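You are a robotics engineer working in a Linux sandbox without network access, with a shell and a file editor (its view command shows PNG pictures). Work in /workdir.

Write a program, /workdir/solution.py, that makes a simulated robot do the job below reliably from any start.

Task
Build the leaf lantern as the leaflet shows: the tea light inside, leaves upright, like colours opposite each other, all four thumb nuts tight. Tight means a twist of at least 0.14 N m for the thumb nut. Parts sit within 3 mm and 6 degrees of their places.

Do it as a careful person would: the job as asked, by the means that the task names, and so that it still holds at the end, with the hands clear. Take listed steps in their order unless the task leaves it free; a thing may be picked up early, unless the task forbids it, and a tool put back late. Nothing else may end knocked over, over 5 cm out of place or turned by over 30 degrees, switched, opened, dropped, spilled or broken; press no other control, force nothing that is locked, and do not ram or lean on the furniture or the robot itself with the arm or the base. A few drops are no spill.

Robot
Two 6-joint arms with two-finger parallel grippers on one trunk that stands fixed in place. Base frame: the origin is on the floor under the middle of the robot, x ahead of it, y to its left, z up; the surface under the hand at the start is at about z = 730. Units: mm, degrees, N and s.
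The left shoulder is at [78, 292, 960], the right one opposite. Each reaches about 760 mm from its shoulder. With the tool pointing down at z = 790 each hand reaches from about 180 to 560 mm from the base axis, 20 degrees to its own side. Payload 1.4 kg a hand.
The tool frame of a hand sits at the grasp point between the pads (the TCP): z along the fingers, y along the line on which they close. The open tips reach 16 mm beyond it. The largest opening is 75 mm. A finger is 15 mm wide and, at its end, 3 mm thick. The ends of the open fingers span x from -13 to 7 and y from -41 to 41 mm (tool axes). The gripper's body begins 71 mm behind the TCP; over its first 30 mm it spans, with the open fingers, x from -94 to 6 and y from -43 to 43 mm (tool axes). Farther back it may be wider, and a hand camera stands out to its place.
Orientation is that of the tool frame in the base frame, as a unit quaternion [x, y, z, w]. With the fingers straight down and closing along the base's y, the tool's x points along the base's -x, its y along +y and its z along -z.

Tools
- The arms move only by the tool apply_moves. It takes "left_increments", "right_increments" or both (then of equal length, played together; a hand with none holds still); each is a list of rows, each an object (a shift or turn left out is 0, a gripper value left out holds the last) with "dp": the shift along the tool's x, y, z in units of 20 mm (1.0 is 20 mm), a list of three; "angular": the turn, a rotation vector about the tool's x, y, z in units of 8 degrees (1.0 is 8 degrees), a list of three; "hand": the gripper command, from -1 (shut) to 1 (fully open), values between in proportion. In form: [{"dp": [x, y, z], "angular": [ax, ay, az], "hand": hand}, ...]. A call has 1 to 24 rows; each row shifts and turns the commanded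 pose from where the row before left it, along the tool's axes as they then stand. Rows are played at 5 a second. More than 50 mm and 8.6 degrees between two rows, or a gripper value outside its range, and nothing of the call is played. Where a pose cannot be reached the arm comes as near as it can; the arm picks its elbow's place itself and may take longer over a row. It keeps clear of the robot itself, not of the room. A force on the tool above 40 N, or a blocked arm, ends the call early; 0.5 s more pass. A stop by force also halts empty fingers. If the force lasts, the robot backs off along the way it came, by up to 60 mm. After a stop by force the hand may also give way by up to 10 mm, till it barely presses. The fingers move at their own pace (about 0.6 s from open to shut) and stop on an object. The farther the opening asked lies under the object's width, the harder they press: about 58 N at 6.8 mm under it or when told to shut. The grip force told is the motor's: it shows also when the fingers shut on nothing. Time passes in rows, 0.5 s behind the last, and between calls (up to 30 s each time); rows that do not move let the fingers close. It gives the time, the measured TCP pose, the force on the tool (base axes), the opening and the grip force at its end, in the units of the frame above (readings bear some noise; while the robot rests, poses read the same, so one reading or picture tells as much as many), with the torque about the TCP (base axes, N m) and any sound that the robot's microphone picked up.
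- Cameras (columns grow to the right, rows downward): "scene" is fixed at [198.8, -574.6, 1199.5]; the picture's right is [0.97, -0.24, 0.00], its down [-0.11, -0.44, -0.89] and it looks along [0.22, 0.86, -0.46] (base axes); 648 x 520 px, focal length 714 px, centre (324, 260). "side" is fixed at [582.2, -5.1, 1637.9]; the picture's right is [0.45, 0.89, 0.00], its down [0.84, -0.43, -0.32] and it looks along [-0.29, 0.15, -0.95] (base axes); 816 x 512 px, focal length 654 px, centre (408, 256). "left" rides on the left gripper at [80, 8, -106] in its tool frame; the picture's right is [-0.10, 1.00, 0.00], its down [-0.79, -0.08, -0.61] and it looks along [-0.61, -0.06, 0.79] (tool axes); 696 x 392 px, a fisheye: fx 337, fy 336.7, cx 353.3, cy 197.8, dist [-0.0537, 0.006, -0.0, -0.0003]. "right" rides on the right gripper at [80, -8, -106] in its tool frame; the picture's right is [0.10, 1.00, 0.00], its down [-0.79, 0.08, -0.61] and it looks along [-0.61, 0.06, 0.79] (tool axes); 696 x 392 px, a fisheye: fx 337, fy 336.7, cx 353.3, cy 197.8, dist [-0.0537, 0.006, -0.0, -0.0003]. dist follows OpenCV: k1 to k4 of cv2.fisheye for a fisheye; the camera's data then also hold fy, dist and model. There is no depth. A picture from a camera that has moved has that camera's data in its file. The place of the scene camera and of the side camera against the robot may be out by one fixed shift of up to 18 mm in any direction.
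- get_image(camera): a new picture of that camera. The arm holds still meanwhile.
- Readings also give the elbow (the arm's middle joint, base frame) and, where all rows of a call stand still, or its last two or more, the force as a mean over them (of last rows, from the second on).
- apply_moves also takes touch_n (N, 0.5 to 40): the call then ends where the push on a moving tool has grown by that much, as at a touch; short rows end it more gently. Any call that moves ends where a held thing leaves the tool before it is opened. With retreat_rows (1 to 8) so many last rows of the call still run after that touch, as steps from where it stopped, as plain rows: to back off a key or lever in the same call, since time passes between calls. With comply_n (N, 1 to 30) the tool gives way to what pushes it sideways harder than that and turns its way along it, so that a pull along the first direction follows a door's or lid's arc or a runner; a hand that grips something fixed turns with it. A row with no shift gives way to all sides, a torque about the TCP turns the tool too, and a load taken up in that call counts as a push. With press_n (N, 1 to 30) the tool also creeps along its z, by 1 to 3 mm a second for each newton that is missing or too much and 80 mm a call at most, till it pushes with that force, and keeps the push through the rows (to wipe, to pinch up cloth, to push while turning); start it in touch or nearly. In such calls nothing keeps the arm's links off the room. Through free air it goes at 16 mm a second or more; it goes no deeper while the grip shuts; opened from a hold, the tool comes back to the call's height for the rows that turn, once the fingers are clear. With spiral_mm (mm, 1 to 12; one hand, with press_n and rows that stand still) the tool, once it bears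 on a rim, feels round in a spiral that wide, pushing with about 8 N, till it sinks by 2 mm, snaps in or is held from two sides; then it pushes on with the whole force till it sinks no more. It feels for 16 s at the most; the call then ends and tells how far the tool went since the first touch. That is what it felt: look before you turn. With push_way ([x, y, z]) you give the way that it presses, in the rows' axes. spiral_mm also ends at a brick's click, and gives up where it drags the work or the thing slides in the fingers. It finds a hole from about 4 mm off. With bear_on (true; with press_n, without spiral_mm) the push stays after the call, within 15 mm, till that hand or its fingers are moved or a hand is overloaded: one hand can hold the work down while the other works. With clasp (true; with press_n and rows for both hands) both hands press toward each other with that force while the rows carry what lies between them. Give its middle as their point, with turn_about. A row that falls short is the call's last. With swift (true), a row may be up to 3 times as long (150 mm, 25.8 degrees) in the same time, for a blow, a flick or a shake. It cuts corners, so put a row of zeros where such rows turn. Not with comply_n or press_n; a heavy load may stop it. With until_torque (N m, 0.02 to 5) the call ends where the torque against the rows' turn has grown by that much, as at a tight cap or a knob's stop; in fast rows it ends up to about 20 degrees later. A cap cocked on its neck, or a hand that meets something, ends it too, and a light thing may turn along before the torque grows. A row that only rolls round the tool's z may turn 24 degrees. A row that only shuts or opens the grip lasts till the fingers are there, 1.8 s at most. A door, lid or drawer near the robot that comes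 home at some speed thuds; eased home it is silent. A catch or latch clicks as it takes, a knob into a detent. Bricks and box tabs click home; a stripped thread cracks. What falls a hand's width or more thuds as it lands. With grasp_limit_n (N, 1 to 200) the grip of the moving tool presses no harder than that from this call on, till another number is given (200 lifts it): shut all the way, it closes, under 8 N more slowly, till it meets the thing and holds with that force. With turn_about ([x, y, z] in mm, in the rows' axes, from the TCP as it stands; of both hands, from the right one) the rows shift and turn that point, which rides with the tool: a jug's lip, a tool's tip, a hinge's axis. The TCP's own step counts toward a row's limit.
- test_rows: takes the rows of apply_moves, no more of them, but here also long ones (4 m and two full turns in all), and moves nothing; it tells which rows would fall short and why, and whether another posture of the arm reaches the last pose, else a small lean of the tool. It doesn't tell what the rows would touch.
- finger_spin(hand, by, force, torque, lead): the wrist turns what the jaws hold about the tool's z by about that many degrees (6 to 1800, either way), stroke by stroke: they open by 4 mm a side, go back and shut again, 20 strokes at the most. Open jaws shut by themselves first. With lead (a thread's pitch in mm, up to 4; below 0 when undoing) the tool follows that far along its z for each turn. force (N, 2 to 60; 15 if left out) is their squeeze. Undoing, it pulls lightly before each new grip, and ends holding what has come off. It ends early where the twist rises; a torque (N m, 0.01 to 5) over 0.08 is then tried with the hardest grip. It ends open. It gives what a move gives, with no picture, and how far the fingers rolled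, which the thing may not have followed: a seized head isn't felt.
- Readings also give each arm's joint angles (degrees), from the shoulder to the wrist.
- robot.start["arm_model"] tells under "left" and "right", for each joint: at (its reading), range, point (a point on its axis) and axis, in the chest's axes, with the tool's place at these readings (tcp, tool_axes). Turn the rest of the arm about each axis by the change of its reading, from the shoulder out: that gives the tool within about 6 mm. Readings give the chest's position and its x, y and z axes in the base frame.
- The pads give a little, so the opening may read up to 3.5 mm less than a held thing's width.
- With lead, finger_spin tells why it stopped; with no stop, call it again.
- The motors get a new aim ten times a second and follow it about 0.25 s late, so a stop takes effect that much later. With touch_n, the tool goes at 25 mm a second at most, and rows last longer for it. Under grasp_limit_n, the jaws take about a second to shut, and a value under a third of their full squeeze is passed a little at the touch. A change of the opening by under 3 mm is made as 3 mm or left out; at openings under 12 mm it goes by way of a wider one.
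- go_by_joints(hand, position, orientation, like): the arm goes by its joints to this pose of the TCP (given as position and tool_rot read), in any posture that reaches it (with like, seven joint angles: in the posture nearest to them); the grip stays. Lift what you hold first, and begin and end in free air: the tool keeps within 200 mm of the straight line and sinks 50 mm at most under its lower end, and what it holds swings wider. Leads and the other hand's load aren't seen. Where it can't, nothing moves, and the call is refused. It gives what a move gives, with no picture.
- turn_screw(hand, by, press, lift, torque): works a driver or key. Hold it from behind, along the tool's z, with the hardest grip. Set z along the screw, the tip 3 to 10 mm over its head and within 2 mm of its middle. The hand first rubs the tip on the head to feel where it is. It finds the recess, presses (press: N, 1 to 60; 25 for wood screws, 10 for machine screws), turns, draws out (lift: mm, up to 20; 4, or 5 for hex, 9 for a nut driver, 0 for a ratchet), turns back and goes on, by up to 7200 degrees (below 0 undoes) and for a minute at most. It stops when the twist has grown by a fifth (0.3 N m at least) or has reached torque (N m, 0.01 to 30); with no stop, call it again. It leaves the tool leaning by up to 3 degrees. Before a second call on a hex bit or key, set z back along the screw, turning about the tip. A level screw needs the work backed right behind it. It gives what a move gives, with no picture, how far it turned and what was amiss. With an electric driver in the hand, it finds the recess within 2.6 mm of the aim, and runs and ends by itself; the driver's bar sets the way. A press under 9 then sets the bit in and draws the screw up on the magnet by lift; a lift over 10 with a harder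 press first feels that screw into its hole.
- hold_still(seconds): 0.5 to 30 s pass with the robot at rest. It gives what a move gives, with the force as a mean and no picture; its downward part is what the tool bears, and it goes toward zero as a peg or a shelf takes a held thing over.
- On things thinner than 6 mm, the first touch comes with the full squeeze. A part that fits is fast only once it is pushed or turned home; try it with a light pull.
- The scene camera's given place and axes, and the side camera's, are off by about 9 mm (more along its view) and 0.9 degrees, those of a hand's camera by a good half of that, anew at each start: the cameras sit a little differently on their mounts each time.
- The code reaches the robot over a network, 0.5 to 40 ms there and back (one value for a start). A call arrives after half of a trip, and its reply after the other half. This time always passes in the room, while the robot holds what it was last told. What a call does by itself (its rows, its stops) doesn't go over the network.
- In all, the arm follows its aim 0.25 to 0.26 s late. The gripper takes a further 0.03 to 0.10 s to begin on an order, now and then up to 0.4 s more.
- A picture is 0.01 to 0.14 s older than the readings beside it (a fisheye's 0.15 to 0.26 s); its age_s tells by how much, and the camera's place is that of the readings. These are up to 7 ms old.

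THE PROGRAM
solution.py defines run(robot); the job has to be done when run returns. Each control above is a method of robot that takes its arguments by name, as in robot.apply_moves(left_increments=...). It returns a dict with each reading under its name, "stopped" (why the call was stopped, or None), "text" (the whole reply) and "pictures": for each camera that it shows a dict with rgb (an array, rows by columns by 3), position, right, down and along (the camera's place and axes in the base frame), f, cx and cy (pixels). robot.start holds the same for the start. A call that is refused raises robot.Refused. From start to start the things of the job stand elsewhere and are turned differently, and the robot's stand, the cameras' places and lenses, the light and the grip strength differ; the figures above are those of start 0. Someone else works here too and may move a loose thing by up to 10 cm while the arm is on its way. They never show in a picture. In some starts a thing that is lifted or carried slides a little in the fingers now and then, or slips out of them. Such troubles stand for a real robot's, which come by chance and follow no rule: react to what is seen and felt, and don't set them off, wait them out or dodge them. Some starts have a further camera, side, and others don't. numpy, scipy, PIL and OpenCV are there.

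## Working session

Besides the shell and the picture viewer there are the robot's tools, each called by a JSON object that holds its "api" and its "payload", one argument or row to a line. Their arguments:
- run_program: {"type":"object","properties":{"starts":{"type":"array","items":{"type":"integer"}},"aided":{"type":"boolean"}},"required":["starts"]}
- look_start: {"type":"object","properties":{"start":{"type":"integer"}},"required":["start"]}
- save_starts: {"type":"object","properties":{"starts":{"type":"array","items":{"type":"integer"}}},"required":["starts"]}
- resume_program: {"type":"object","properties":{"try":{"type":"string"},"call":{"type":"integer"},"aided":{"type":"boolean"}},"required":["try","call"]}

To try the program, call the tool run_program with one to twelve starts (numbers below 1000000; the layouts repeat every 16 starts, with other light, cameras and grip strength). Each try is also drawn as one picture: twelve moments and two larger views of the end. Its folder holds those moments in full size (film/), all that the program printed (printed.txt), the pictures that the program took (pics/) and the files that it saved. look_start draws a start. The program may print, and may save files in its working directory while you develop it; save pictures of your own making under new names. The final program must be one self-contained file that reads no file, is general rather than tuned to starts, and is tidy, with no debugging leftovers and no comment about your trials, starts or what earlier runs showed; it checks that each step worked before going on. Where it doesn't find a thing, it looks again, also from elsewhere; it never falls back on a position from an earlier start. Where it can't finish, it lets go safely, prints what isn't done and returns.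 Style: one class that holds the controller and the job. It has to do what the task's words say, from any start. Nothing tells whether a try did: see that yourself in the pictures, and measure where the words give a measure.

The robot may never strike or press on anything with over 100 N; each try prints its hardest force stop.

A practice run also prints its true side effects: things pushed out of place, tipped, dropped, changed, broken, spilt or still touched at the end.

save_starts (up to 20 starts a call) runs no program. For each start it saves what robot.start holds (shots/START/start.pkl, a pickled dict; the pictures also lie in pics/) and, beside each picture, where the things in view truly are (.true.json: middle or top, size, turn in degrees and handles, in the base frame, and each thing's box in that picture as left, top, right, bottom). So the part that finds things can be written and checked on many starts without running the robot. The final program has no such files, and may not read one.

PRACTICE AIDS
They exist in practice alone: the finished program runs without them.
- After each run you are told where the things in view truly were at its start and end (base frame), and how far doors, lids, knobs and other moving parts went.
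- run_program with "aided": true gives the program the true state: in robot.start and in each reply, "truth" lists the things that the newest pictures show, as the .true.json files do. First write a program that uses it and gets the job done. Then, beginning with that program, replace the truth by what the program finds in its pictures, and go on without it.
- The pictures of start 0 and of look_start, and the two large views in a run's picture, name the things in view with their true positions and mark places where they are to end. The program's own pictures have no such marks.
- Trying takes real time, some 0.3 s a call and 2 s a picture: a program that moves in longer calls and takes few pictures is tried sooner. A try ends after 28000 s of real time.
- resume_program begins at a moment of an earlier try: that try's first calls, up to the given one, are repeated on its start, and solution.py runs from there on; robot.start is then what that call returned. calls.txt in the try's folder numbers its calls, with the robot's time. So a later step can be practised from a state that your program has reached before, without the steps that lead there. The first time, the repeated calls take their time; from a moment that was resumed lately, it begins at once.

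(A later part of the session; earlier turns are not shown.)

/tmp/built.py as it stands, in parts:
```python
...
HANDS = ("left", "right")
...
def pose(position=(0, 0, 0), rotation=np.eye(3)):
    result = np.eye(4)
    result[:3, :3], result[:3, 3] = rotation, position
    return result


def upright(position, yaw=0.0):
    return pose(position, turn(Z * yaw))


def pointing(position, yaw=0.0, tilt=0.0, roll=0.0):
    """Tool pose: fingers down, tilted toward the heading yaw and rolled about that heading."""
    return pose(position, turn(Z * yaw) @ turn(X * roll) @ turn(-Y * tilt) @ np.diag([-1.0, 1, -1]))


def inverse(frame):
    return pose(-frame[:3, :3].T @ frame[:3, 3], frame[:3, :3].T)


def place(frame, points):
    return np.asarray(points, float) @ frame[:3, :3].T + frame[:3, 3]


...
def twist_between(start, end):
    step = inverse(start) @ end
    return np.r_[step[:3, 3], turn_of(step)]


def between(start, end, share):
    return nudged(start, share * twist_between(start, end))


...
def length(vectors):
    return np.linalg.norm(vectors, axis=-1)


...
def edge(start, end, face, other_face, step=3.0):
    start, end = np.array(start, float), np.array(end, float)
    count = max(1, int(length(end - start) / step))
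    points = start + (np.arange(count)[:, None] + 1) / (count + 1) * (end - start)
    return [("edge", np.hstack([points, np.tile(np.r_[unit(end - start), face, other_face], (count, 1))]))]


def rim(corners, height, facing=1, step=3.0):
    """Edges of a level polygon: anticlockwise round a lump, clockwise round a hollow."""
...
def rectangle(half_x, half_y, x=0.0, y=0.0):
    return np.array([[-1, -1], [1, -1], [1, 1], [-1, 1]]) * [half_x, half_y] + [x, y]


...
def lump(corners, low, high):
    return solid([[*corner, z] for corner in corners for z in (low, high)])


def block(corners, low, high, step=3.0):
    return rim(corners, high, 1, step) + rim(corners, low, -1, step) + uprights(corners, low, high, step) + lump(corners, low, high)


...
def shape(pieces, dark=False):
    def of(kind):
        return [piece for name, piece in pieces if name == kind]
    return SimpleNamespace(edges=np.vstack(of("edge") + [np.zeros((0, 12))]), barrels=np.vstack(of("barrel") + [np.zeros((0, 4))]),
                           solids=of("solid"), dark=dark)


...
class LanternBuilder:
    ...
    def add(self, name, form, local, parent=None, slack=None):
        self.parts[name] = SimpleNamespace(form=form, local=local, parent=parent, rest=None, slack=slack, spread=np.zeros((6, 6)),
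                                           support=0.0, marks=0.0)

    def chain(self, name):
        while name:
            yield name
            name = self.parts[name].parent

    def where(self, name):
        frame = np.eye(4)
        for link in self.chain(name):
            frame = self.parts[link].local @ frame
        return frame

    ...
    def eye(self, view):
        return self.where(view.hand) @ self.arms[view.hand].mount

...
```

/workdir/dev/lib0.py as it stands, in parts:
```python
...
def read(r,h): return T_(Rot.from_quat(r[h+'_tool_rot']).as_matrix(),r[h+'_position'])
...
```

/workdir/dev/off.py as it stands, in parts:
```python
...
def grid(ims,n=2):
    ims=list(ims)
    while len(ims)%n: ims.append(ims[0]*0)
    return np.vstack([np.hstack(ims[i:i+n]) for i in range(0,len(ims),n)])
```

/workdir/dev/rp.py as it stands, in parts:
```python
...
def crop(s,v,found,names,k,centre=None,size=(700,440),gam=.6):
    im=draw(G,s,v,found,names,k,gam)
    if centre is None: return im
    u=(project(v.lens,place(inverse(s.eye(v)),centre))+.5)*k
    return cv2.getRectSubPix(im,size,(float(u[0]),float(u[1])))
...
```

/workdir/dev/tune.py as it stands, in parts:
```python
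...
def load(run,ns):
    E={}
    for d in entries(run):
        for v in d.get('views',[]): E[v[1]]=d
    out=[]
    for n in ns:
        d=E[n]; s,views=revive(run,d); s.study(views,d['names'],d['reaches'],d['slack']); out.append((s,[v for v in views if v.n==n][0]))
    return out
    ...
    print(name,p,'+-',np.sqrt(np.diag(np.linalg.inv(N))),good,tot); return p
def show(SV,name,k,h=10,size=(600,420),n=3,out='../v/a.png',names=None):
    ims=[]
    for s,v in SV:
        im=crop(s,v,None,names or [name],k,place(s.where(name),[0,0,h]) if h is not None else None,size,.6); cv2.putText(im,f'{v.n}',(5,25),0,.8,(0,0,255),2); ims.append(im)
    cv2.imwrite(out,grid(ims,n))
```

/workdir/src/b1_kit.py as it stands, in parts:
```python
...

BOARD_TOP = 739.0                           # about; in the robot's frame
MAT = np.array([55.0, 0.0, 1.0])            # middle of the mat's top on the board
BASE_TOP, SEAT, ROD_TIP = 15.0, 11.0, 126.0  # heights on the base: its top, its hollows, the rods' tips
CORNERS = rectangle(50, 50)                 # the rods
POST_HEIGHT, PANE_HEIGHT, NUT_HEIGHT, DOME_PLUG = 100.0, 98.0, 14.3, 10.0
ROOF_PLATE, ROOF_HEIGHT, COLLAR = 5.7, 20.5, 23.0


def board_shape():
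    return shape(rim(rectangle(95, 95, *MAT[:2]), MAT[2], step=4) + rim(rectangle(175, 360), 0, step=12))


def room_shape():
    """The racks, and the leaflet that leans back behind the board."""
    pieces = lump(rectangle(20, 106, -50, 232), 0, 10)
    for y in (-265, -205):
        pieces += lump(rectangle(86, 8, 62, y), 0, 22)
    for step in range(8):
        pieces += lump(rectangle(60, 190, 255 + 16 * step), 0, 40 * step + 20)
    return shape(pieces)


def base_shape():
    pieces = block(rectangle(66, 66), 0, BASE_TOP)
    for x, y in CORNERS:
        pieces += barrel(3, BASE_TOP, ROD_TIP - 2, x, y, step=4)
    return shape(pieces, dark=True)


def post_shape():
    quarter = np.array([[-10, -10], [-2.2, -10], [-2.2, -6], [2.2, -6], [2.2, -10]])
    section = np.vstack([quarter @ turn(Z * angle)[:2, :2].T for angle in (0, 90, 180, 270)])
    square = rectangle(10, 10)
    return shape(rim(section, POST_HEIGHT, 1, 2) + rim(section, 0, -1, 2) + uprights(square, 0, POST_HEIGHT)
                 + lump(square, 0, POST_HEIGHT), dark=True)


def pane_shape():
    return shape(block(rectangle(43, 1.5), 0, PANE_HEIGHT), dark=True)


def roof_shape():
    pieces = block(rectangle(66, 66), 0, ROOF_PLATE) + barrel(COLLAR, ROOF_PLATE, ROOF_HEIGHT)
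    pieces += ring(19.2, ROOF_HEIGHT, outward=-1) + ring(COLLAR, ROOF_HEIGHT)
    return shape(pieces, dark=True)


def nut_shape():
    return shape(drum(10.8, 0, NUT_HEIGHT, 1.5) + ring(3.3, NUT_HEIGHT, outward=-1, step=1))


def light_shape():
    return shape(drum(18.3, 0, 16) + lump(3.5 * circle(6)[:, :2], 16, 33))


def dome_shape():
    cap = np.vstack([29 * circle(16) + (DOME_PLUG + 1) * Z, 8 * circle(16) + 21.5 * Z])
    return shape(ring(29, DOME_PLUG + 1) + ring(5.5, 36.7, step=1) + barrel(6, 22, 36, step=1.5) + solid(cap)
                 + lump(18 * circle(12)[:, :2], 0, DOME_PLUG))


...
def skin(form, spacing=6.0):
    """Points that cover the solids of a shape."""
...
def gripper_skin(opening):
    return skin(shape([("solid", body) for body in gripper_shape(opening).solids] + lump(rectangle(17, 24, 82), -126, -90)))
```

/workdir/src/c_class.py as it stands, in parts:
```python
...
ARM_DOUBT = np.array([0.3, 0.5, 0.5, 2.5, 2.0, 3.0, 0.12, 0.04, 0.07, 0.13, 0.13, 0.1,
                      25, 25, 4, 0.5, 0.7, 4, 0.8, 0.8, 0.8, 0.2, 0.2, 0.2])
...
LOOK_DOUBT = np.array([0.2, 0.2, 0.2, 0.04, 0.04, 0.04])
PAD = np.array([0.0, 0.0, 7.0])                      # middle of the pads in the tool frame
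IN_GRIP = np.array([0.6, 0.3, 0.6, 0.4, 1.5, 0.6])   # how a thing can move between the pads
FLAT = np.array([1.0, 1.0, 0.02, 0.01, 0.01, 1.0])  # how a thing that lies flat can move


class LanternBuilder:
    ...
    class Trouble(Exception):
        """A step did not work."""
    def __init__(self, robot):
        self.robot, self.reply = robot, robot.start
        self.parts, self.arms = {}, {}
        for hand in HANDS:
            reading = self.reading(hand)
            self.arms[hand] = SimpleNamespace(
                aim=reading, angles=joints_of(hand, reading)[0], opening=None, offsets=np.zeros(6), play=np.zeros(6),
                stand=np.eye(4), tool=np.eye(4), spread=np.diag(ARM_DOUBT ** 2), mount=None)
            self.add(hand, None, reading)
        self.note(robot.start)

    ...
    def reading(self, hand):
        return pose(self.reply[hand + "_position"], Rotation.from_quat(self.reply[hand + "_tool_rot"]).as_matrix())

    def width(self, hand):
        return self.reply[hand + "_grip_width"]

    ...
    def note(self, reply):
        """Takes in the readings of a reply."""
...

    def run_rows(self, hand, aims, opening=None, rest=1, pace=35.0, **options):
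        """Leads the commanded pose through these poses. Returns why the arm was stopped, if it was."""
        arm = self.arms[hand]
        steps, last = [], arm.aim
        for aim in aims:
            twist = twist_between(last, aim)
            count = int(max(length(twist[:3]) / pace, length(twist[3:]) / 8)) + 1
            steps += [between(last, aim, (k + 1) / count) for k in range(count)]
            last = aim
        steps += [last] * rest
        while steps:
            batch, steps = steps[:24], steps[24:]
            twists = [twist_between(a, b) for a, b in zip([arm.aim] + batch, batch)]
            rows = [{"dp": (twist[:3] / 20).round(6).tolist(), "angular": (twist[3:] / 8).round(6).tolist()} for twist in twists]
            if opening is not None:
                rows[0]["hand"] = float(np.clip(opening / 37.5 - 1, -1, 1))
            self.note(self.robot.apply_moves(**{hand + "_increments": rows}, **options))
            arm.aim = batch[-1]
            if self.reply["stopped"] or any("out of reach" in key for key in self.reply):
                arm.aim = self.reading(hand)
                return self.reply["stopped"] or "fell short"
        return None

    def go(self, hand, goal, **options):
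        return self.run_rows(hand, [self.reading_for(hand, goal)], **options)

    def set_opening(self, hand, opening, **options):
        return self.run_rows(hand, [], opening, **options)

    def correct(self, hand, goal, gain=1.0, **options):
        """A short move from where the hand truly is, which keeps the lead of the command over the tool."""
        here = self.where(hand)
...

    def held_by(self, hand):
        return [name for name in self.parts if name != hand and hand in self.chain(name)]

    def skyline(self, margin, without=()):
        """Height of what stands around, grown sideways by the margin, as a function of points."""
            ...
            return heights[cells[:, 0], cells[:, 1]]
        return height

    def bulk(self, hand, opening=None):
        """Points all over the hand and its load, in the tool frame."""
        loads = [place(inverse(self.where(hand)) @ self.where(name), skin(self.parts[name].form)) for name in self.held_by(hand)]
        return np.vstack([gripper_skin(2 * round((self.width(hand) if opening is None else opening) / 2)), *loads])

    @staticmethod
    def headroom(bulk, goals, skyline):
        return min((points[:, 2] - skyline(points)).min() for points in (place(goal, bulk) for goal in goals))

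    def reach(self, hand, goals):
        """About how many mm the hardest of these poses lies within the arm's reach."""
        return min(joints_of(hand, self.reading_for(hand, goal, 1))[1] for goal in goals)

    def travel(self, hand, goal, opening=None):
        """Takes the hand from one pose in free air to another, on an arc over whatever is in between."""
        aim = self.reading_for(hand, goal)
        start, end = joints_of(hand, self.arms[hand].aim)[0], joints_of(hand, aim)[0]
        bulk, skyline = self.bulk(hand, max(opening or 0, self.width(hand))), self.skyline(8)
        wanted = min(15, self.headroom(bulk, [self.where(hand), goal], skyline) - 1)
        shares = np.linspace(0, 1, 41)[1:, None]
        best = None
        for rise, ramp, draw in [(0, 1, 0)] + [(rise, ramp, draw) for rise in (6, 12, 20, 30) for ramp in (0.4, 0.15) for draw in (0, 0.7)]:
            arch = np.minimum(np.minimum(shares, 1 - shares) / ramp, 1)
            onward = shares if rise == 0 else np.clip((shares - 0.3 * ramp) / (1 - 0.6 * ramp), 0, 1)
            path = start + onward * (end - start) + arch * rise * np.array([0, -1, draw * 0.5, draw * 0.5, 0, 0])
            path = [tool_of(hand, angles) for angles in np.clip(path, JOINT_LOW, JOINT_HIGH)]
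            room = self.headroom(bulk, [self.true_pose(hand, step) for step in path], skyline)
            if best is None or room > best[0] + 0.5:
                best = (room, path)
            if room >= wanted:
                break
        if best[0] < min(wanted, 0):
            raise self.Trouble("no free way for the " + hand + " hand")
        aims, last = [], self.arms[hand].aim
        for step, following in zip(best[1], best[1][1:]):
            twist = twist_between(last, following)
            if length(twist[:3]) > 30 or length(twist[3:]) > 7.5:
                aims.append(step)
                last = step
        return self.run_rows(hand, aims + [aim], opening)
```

{"api": "run_program", "payload": {
  "starts": [6,22,30],
  "aided": true
}}

```text
start 6: the program crashed; ended at 42 s after 28 calls; force stops 0; side effects: none; picture: runs/011_start6/film.png
truly, at the start (base frame, mm): battery tea light middle [191.0, 38.0, 755.0], turned -123.0 degrees; grooved post middle [300.0, 287.0, 789.0], turned -90.0 degrees; lantern pane middle [344.0, -263.0, 788.0], turned -90.0 degrees; grooved post middle [300.0, 232.0, 789.0], turned -90.0 degrees; lantern pane middle [434.0, -263.0, 788.0], turned -90.0 degrees; grooved post middle [300.0, 177.0, 789.0], turned -90.0 degrees; lantern pane middle [479.0, -263.0, 788.0], turned -90.0 degrees; grooved post middle [300.0, 122.0, 789.0], turned -90.0 degrees; lantern pane middle [389.0, -263.0, 788.0], turned -90.0 degrees; lantern roof middle [417.0, 218.0, 749.0], turned 92.0 degrees; lantern dome middle [249.0, -386.0, 757.0], turned -15.0 degrees; thumb nut middle [299.0, 58.0, 746.0], turned -121.0 degrees; thumb nut middle [284.0, -33.0, 746.0], turned 175.0 degrees; thumb nut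 middle [302.0, -87.0, 746.0], turned 162.0 degrees; thumb nut middle [245.0, -35.0, 746.0], turned -118.0 degrees; lantern work board middle [350.0, -28.0, 745.0], turned -90.0 degrees
truly, at the end (base frame, mm): battery tea light middle [191.0, 38.0, 755.0], turned -123.0 degrees; grooved post middle [300.0, 287.0, 789.0], turned -90.0 degrees; lantern pane middle [344.0, -263.0, 788.0], turned -90.0 degrees; grooved post middle [300.0, 232.0, 789.0], turned -90.0 degrees; lantern pane middle [434.0, -263.0, 788.0], turned -90.0 degrees; grooved post middle [300.0, 177.0, 789.0], turned -90.0 degrees; lantern pane middle [479.0, -263.0, 788.0], turned -90.0 degrees; grooved post middle [300.0, 122.0, 789.0], turned -90.0 degrees; lantern pane middle [389.0, -263.0, 788.0], turned -90.0 degrees; lantern roof middle [417.0, 218.0, 749.0], turned 92.0 degrees; lantern dome middle [249.0, -386.0, 757.0], turned -15.0 degrees; thumb nut middle [299.0, 58.0, 746.0], turned -121.0 degrees; thumb nut middle [284.0, -33.0, 746.0], turned 175.0 degrees; thumb nut middle [302.0, -87.0, 746.0], turned 162.0 degrees; thumb nut middle [245.0, -35.0, 746.0], turned -118.0 degrees; leaf pane middle [346.0, 458.0, 739.0], turned 0.0 degrees
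mark 28 surveyed
Traceback (most recent call last):
  File "solution.py", line 994, in run
    for k,c in enumerate((1,2,0,3)): do_post(s,k,c); s.mark('post')
                                     ~~~~~~~^^^^^^^
  File "solution.py", line 973, in do_post
    t,=best(s,h,[(t,) for t in(15,20,25,30,35)],lambda t: tall(s.where(n)@grasp_at(70,0,t),0,50)+tall(seat()@grasp_at(70,0,t),0,ROD_TIP-SEAT+12),32,[n])
       ~~~~^^^^^^^^^^^^^^^^^^^^^^^^^^^^^^^^^^^^^^^^^^^^^^^^^^^^^^^^^^^^^^^^^^^^^^^^^^^^^^^^^^^^^^^^^^^^^^^^^^^^^^^^^^^^^^^^^^^^^^^^^^^^^^^^^^^^^^^^^^^^^
  File "solution.py", line 961, in best
    raise Exception('no grasp')
Exception: no grasp

start 22: the program crashed; ended at 41 s after 28 calls; force stops 0; side effects: none; picture: runs/011_start22/film.png
truly, at the start (base frame, mm): battery tea light middle [191.0, 38.0, 755.0], turned -123.0 degrees; grooved post middle [300.0, 287.0, 789.0], turned -90.0 degrees; lantern pane middle [343.0, -263.0, 788.0], turned -90.0 degrees; grooved post middle [300.0, 232.0, 789.0], turned -90.0 degrees; lantern pane middle [433.0, -263.0, 788.0], turned -90.0 degrees; grooved post middle [300.0, 177.0, 789.0], turned -90.0 degrees; lantern pane middle [478.0, -263.0, 788.0], turned -90.0 degrees; grooved post middle [300.0, 122.0, 789.0], turned -90.0 degrees; lantern pane middle [388.0, -263.0, 788.0], turned -90.0 degrees; lantern roof middle [417.0, 218.0, 749.0], turned 92.0 degrees; lantern dome middle [249.0, -386.0, 757.0], turned -15.0 degrees; thumb nut middle [299.0, 58.0, 746.0], turned -121.0 degrees; thumb nut middle [284.0, -33.0, 746.0], turned 175.0 degrees; thumb nut middle [302.0, -87.0, 746.0], turned 162.0 degrees; thumb nut middle [245.0, -35.0, 746.0], turned -118.0 degrees; lantern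 work board middle [350.0, -28.0, 745.0], turned -90.0 degrees
truly, at the end (base frame, mm): battery tea light middle [191.0, 38.0, 755.0], turned -123.0 degrees; grooved post middle [300.0, 287.0, 789.0], turned -90.0 degrees; lantern pane middle [343.0, -263.0, 788.0], turned -90.0 degrees; grooved post middle [300.0, 232.0, 789.0], turned -90.0 degrees; lantern pane middle [433.0, -263.0, 788.0], turned -90.0 degrees; grooved post middle [300.0, 177.0, 789.0], turned -90.0 degrees; lantern pane middle [478.0, -263.0, 788.0], turned -90.0 degrees; grooved post middle [300.0, 122.0, 789.0], turned -90.0 degrees; lantern pane middle [388.0, -263.0, 788.0], turned -90.0 degrees; lantern roof middle [417.0, 218.0, 749.0], turned 92.0 degrees; lantern dome middle [249.0, -386.0, 757.0], turned -15.0 degrees; thumb nut middle [299.0, 58.0, 746.0], turned -121.0 degrees; thumb nut middle [284.0, -33.0, 746.0], turned 175.0 degrees; thumb nut middle [302.0, -87.0, 746.0], turned 162.0 degrees; thumb nut middle [245.0, -35.0, 746.0], turned -118.0 degrees; leaf pane middle [346.0, 458.0, 739.0], turned 0.0 degrees
mark 28 surveyed
Traceback (most recent call last):
  File "solution.py", line 994, in run
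    for k,c in enumerate((1,2,0,3)): do_post(s,k,c); s.mark('post')
                                     ~~~~~~~^^^^^^^
  File "solution.py", line 973, in do_post
    t,=best(s,h,[(t,) for t in(15,20,25,30,35)],lambda t: tall(s.where(n)@grasp_at(70,0,t),0,50)+tall(seat()@grasp_at(70,0,t),0,ROD_TIP-SEAT+12),32,[n])
       ~~~~^^^^^^^^^^^^^^^^^^^^^^^^^^^^^^^^^^^^^^^^^^^^^^^^^^^^^^^^^^^^^^^^^^^^^^^^^^^^^^^^^^^^^^^^^^^^^^^^^^^^^^^^^^^^^^^^^^^^^^^^^^^^^^^^^^^^^^^^^^^^^
  File "solution.py", line 961, in best
    raise Exception('no grasp')
Exception: no grasp

start 30: the program crashed; ended at 41 s after 28 calls; force stops 0; side effects: none; picture: runs/011_start30/film.png
truly, at the start (base frame, mm): battery tea light middle [232.0, 106.0, 755.0], turned 138.0 degrees; grooved post middle [300.0, 337.0, 789.0], turned -90.0 degrees; lantern pane middle [343.0, -213.0, 788.0], turned -90.0 degrees; grooved post middle [300.0, 282.0, 789.0], turned -90.0 degrees; lantern pane middle [433.0, -213.0, 788.0], turned -90.0 degrees; grooved post middle [300.0, 227.0, 789.0], turned -90.0 degrees; lantern pane middle [478.0, -213.0, 788.0], turned -90.0 degrees; grooved post middle [300.0, 172.0, 789.0], turned -90.0 degrees; lantern pane middle [388.0, -213.0, 788.0], turned -90.0 degrees; lantern roof middle [422.0, 292.0, 749.0], turned -51.0 degrees; lantern dome middle [222.0, -264.0, 757.0], turned -161.0 degrees; thumb nut middle [298.0, 113.0, 746.0], turned -153.0 degrees; thumb nut middle [301.0, 30.0, 746.0], turned 122.0 degrees; thumb nut middle [245.0, -8.0, 746.0], turned -90.0 degrees; thumb nut middle [295.0, -86.0, 746.0], turned -167.0 degrees; lantern base middle [405.0, 22.0, 803.0], turned -90.0 degrees
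truly, at the end (base frame, mm): battery tea light middle [232.0, 106.0, 755.0], turned 138.0 degrees; grooved post middle [300.0, 337.0, 789.0], turned -90.0 degrees; lantern pane middle [343.0, -213.0, 788.0], turned -90.0 degrees; grooved post middle [300.0, 282.0, 789.0], turned -90.0 degrees; lantern pane middle [433.0, -213.0, 788.0], turned -90.0 degrees; grooved post middle [300.0, 227.0, 789.0], turned -90.0 degrees; lantern pane middle [478.0, -213.0, 788.0], turned -90.0 degrees; grooved post middle [300.0, 172.0, 789.0], turned -90.0 degrees; lantern pane middle [388.0, -213.0, 788.0], turned -90.0 degrees; lantern roof middle [422.0, 292.0, 749.0], turned -51.0 degrees; lantern dome middle [222.0, -264.0, 757.0], turned -161.0 degrees; thumb nut middle [298.0, 113.0, 746.0], turned -153.0 degrees; thumb nut middle [301.0, 30.0, 746.0], turned 122.0 degrees; thumb nut middle [245.0, -8.0, 746.0], turned -90.0 degrees; thumb nut middle [295.0, -86.0, 746.0], turned -167.0 degrees; leaf pane middle [346.0, 508.0, 739.0], turned 0.0 degrees
mark 28 surveyed
Traceback (most recent call last):
  File "solution.py", line 994, in run
    for k,c in enumerate((1,2,0,3)): do_post(s,k,c); s.mark('post')
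                                     ~~~~~~~^^^^^^^
  File "solution.py", line 973, in do_post
    t,=best(s,h,[(t,) for t in(15,20,25,30,35)],lambda t: tall(s.where(n)@grasp_at(70,0,t),0,50)+tall(seat()@grasp_at(70,0,t),0,ROD_TIP-SEAT+12),32,[n])
       ~~~~^^^^^^^^^^^^^^^^^^^^^^^^^^^^^^^^^^^^^^^^^^^^^^^^^^^^^^^^^^^^^^^^^^^^^^^^^^^^^^^^^^^^^^^^^^^^^^^^^^^^^^^^^^^^^^^^^^^^^^^^^^^^^^^^^^^^^^^^^^^^^
  File "solution.py", line 961, in best
    raise Exception('no grasp')
Exception: no grasp
```

```bash
cd /workdir/dev; python - <<'E'
from tune import *
SV=load('009',[76,74,40,35])+load('008',[4,8,17,21,14,27])
ims=[]
for s,v in SV:
    pieces=block(rectangle(18,108,-50,232.5),0,12,6)
    for y in (-265,-205): pieces+=block(rectangle(86,6,62,y),0,22,6)
    pieces+=edge([200,-190,0],[200,190,0],Z,-X,8)+edge([200,-190,0],[200+150,-190,260],-X,-Y,8)+edge([200,190,0],[350,190,260],-X,Y,8)
    s.add('room',shape(pieces),np.eye(4))
    ims.append(crop(s,v,None,['room'],2,None))
cv2.imwrite('../v/a.png',grid([ims[0],ims[7]],1)); cv2.imwrite('../v/b.png',grid([ims[3],ims[5]],1))
E
```

```text
(no output)
```

View /workdir/v/a.png

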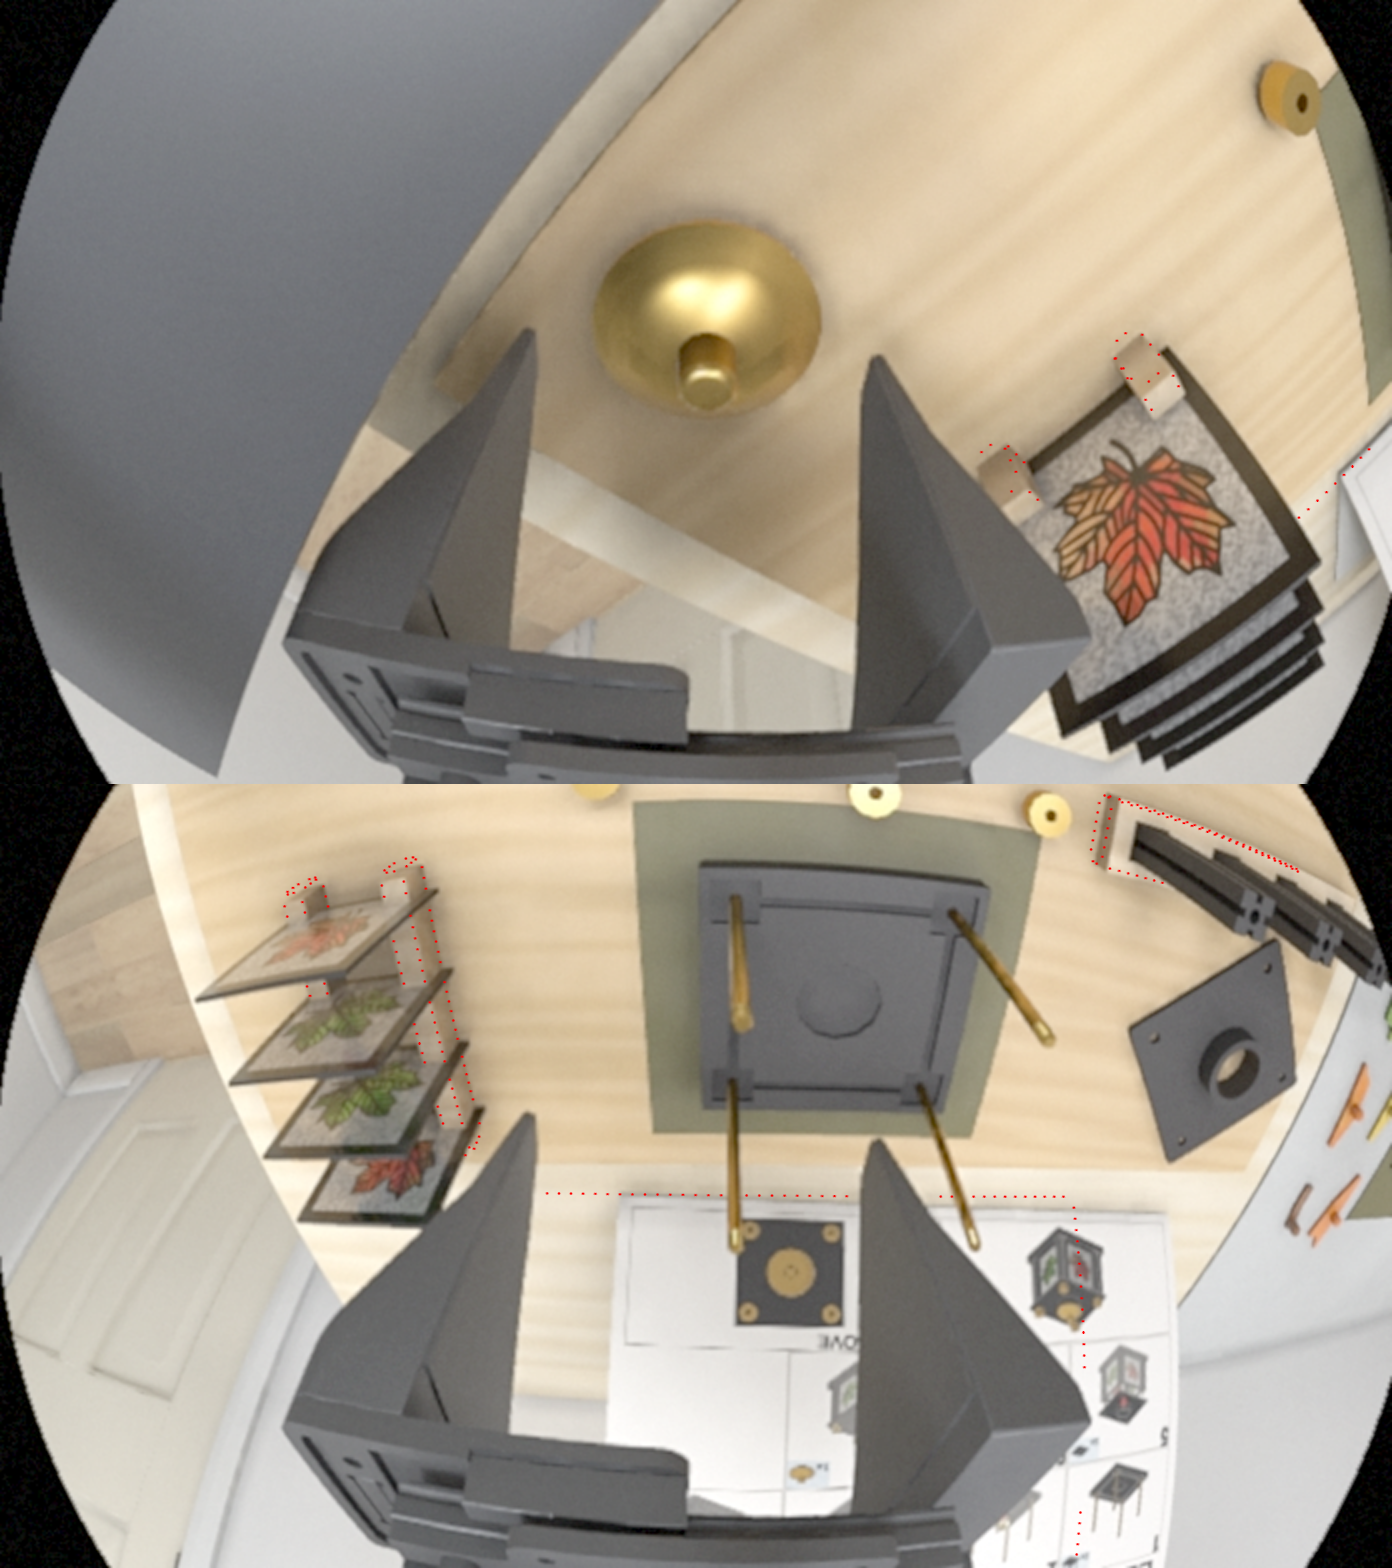

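View /workdir/v/b.png

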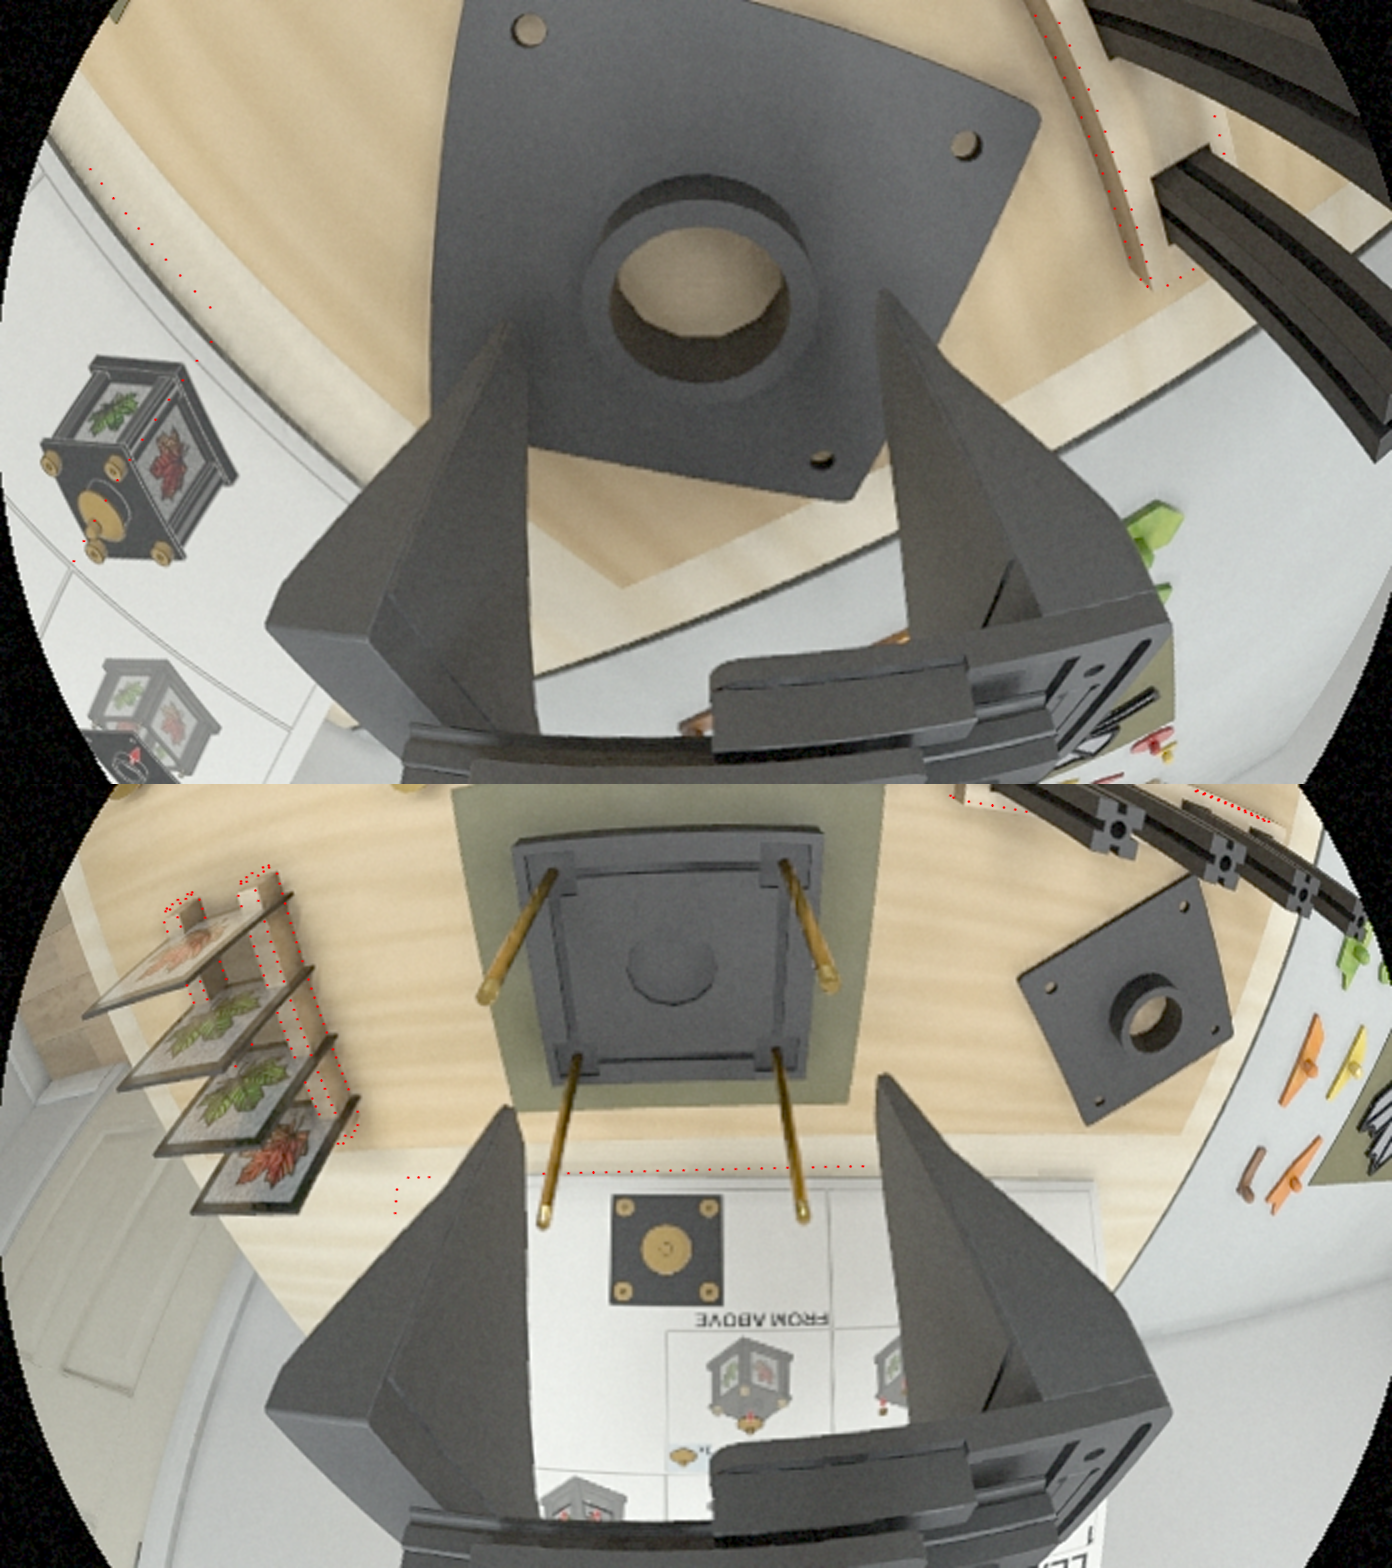

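```bash
cd /workdir; python - <<'E'
p='src/b1_kit.py'; s=open(p).read()
a=s.index('def room_shape'); b=s.index('def base_shape')
s=s[:a]+'''def room_shape():
    """The racks, and the leaflet that leans back behind the board."""
    pieces = lump(rectangle(18, 108, -50, 232.5), 0, 12)
    for y in (-265, -205):
        pieces += lump(rectangle(83, 6, 62.5, y), 0, 21)
    for step in range(12):
        pieces += lump(rectangle(80, 360, 280 + 13 * step), TABLE, 25 * step + 15)
    return shape(pieces)


'''+s[b:]
s=s.replace('''BOARD_TOP = 739.0                           # about; in the robot's frame
''','''BOARD_TOP = 739.0                           # about; in the robot's frame
BOARD, TABLE = np.array([175.0, 360.0]), -9.0  # half the board's size, and the height of the table under it
''').replace("rim(rectangle(175, 360), 0, step=12)","rim(rectangle(*BOARD), 0, step=12)")
s+='''

def grip(height, tilt, yaw=0.0, roll=0.0, aside=0.0):
    """Tool pose in a part's frame with the middle of the pads at that height."""
    return pointing([aside, 0, height], yaw, tilt, roll) @ pose(-PAD)


def grip_above(height, tilt, yaw=0.0):
    """The same, with the lowest corner of the fingers at that height."""
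    return grip(height + 9 * np.cos(np.radians(tilt)) + 7.5 * abs(np.sin(np.radians(tilt))), tilt, yaw)


def kind(form, title, width, opening, symmetry, lift, entry, grips):
    """What the hands need to know about a kind of part.

    width is what the jaws read on it and opening what they need to go round it; it looks the same
    after a turn of symmetry degrees; lift frees it from where it stands; entry is how far above its
    seat it begins to be guided; grips are pairs of a cost and a tool pose in its frame."""
    return SimpleNamespace(form=form, skin=skin(form), title=title, width=width, opening=opening, lift=lift, entry=entry, grips=grips,
                           turns=[upright([0, 0, 0], yaw) for yaw in range(0, 360, symmetry)])


TILTS = (0, 10, 20, 30, 40, -15, -30)
KINDS = {
    "base": kind(base_shape(), "base", 5, 22, 90, 30, 0, []),
    "light": kind(light_shape(), "tea light", 35.5, 52, 15, 45, 3, [(abs(t - 10) / 5, grip_above(5, t)) for t in TILTS]),
    "post": kind(post_shape(), "post", 19.3, 35, 90, 45, ROD_TIP - SEAT,
                 [(abs(t - 20) / 5 + (h - 70) / 5, grip(h, t)) for t in range(0, 51, 5) for h in (70, 84)]),
    "pane": kind(pane_shape(), "pane", 2.1, 22, 180, 32, POST_HEIGHT, [(abs(t - 15) / 5, grip(86, t)) for t in range(0, 51, 5)]),
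    "roof": kind(roof_shape(), "roof", 45, 62, 90, 45, ROD_TIP - SEAT - POST_HEIGHT,
                 [(abs(t - 20) / 5, grip_above(ROOF_PLATE + 2.5, t, yaw)) for t in TILTS[:5] for yaw in range(0, 90, 15)]),
    "nut": kind(nut_shape(), "thumb nut", 21, 35, 15, 45, 0, [(abs(t) / 5, grip_above(3, t)) for t in TILTS]),
    "dome": kind(dome_shape(), "dome", 11, 28, 15, 45, DOME_PLUG, [(abs(t - 15) / 5, grip_above(24, t)) for t in TILTS]),
}


def kind_of(name):
    return KINDS[name.rstrip("0123456789")]
'''
s=s.replace('''def board_shape():''','''PAD = np.array([0.0, 0.0, 7.0])             # middle of the pads in the tool frame


def board_shape():''').replace('ROOF_PLATE, ROOF_HEIGHT, COLLAR = 5.7, 20.5, 23.0\n\n\n','ROOF_PLATE, ROOF_HEIGHT, COLLAR = 5.7, 20.5, 23.0\n')
open(p,'w').write(s)

p='src/c_class.py'; s=open(p).read()
s=s.replace("PAD = np.array([0.0, 0.0, 7.0])                      # middle of the pads in the tool frame\n","")
a=s.index('    def run_rows'); b=s.index('    def go(')
s=s[:a]+'''    def run_rows(self, hand, aims, opening=None, rest=1, pace=35.0, **options):
        """Leads the commanded pose through these poses."""
        arm = self.arms[hand]
        steps, last = [], arm.aim
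        for aim in aims:
            twist = twist_between(last, aim)
            count = int(max(length(twist[:3]) / pace, length(twist[3:]) / 8)) + 1
            steps += [between(last, aim, (k + 1) / count) for k in range(count)]
            last = aim
        steps += [last] * rest
        while steps:
            batch, steps = steps[:24], steps[24:]
            twists = [twist_between(a, b) for a, b in zip([arm.aim] + batch, batch)]
            rows = [{"dp": (twist[:3] / 20).round(6).tolist(), "angular": (twist[3:] / 8).round(6).tolist()} for twist in twists]
            if opening is not None:
                rows[0]["hand"] = float(np.clip(opening / 37.5 - 1, -1, 1))
            self.note(self.robot.apply_moves(**{hand + "_increments": rows}, **options))
            cut_short = self.reply["stopped"] or any("out of reach" in key for key in self.reply)
            arm.aim = self.reading(hand) if cut_short else batch[-1]
            self.check_load(hand)
            if cut_short:
                raise self.Trouble(f"the {hand} hand did not get there: {self.reply['stopped'] or 'out of reach'}")

    def check_load(self, hand):
        name = self.arms[hand].load
        if name and (self.width(hand) < self.arms[hand].held_width - 1.4 or "left the tool" in (self.reply["stopped"] or "")):
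            self.arms[hand].load = None
            self.lose(name)
            raise self.Trouble(f"the {kind_of(name).title} slipped out of the fingers")

'''+s[b:]
s=s.replace("return self.run_rows","self.run_rows")
s=s.replace("spread=np.diag(ARM_DOUBT ** 2), mount=None)","spread=np.diag(ARM_DOUBT ** 2), mount=None, load=None, held_width=0.0)")
a=s.index('    def held_by'); b=s.index('    @staticmethod\n    def headroom')
s=s[:a]+'''    def skyline(self, margin, without=(), floor=TABLE):
        """Height of what stands around, grown sideways by the margin, as a function of points."""
        bodies = [np.c_[rectangle(*BOARD), np.zeros(4)], np.c_[rectangle(95, 95, *MAT[:2]), np.ones(4)]]
        for name, part in self.parts.items():
            if not set(self.chain(name)) & {*HANDS, *without}:
                bodies += [place(self.where(name), body.points) for body in part.form.solids]
        heights, corner = np.full((901, 1301), TABLE, np.float32), np.array([500, 650])
        for points in sorted(bodies, key=lambda points: points[:, 2].max()):
            cv2.fillConvexPoly(heights, cv2.convexHull((16 * (points[:, :2] + corner)[:, ::-1]).astype(np.int32)), points[:, 2].max(), shift=4)
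        heights = np.maximum(cv2.dilate(heights, cv2.getStructuringElement(cv2.MORPH_ELLIPSE, (2 * margin + 1,) * 2)), floor)

        def height(points):
            cells = np.clip((points[..., :2] + corner + 0.5).astype(int), 0, [900, 1300])
            return heights[cells[..., 0], cells[..., 1]]
        return height

    def bulk(self, hand, opening):
        """Points all over the hand and its load, in the tool frame."""
        loads = [place(inverse(self.where(hand)) @ self.where(name), kind_of(name).skin)
                 for name in self.parts if hand in list(self.chain(name))[1:]]
        return np.vstack([gripper_skin(round(opening)), *loads])

'''+s[b:]
s=s.replace("self.bulk(hand, max(opening or 0, self.width(hand))), self.skyline(8)","self.bulk(hand, max(opening or 0, self.width(hand))), self.skyline(8, floor=28)")
open(p,'w').write(s)
E
sed -n '/def travel/,$p' src/c_class.py
```

```text
    def travel(self, hand, goal, opening=None):
        """Takes the hand from one pose in free air to another, on an arc over whatever is in between."""
        aim = self.reading_for(hand, goal)
        start, end = joints_of(hand, self.arms[hand].aim)[0], joints_of(hand, aim)[0]
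        bulk, skyline = self.bulk(hand, max(opening or 0, self.width(hand))), self.skyline(8, floor=28)
        wanted = min(15, self.headroom(bulk, [self.where(hand), goal], skyline) - 1)
        shares = np.linspace(0, 1, 41)[1:, None]
        best = None
        for rise, ramp, draw in [(0, 1, 0)] + [(rise, ramp, draw) for rise in (6, 12, 20, 30) for ramp in (0.4, 0.15) for draw in (0, 0.7)]:
            arch = np.minimum(np.minimum(shares, 1 - shares) / ramp, 1)
            onward = shares if rise == 0 else np.clip((shares - 0.3 * ramp) / (1 - 0.6 * ramp), 0, 1)
            path = start + onward * (end - start) + arch * rise * np.array([0, -1, draw * 0.5, draw * 0.5, 0, 0])
            path = [tool_of(hand, angles) for angles in np.clip(path, JOINT_LOW, JOINT_HIGH)]
            room = self.headroom(bulk, [self.true_pose(hand, step) for step in path], skyline)
            if best is None or room > best[0] + 0.5:
                best = (room, path)
            if room >= wanted:
                break
        if best[0] < min(wanted, 0):
            raise self.Trouble("no free way for the " + hand + " hand")
        aims, last = [], self.arms[hand].aim
        for step, following in zip(best[1], best[1][1:]):
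            twist = twist_between(last, following)
            if length(twist[:3]) > 30 or length(twist[3:]) > 7.5:
                aims.append(step)
                last = step
        self.run_rows(hand, aims + [aim], opening)
```

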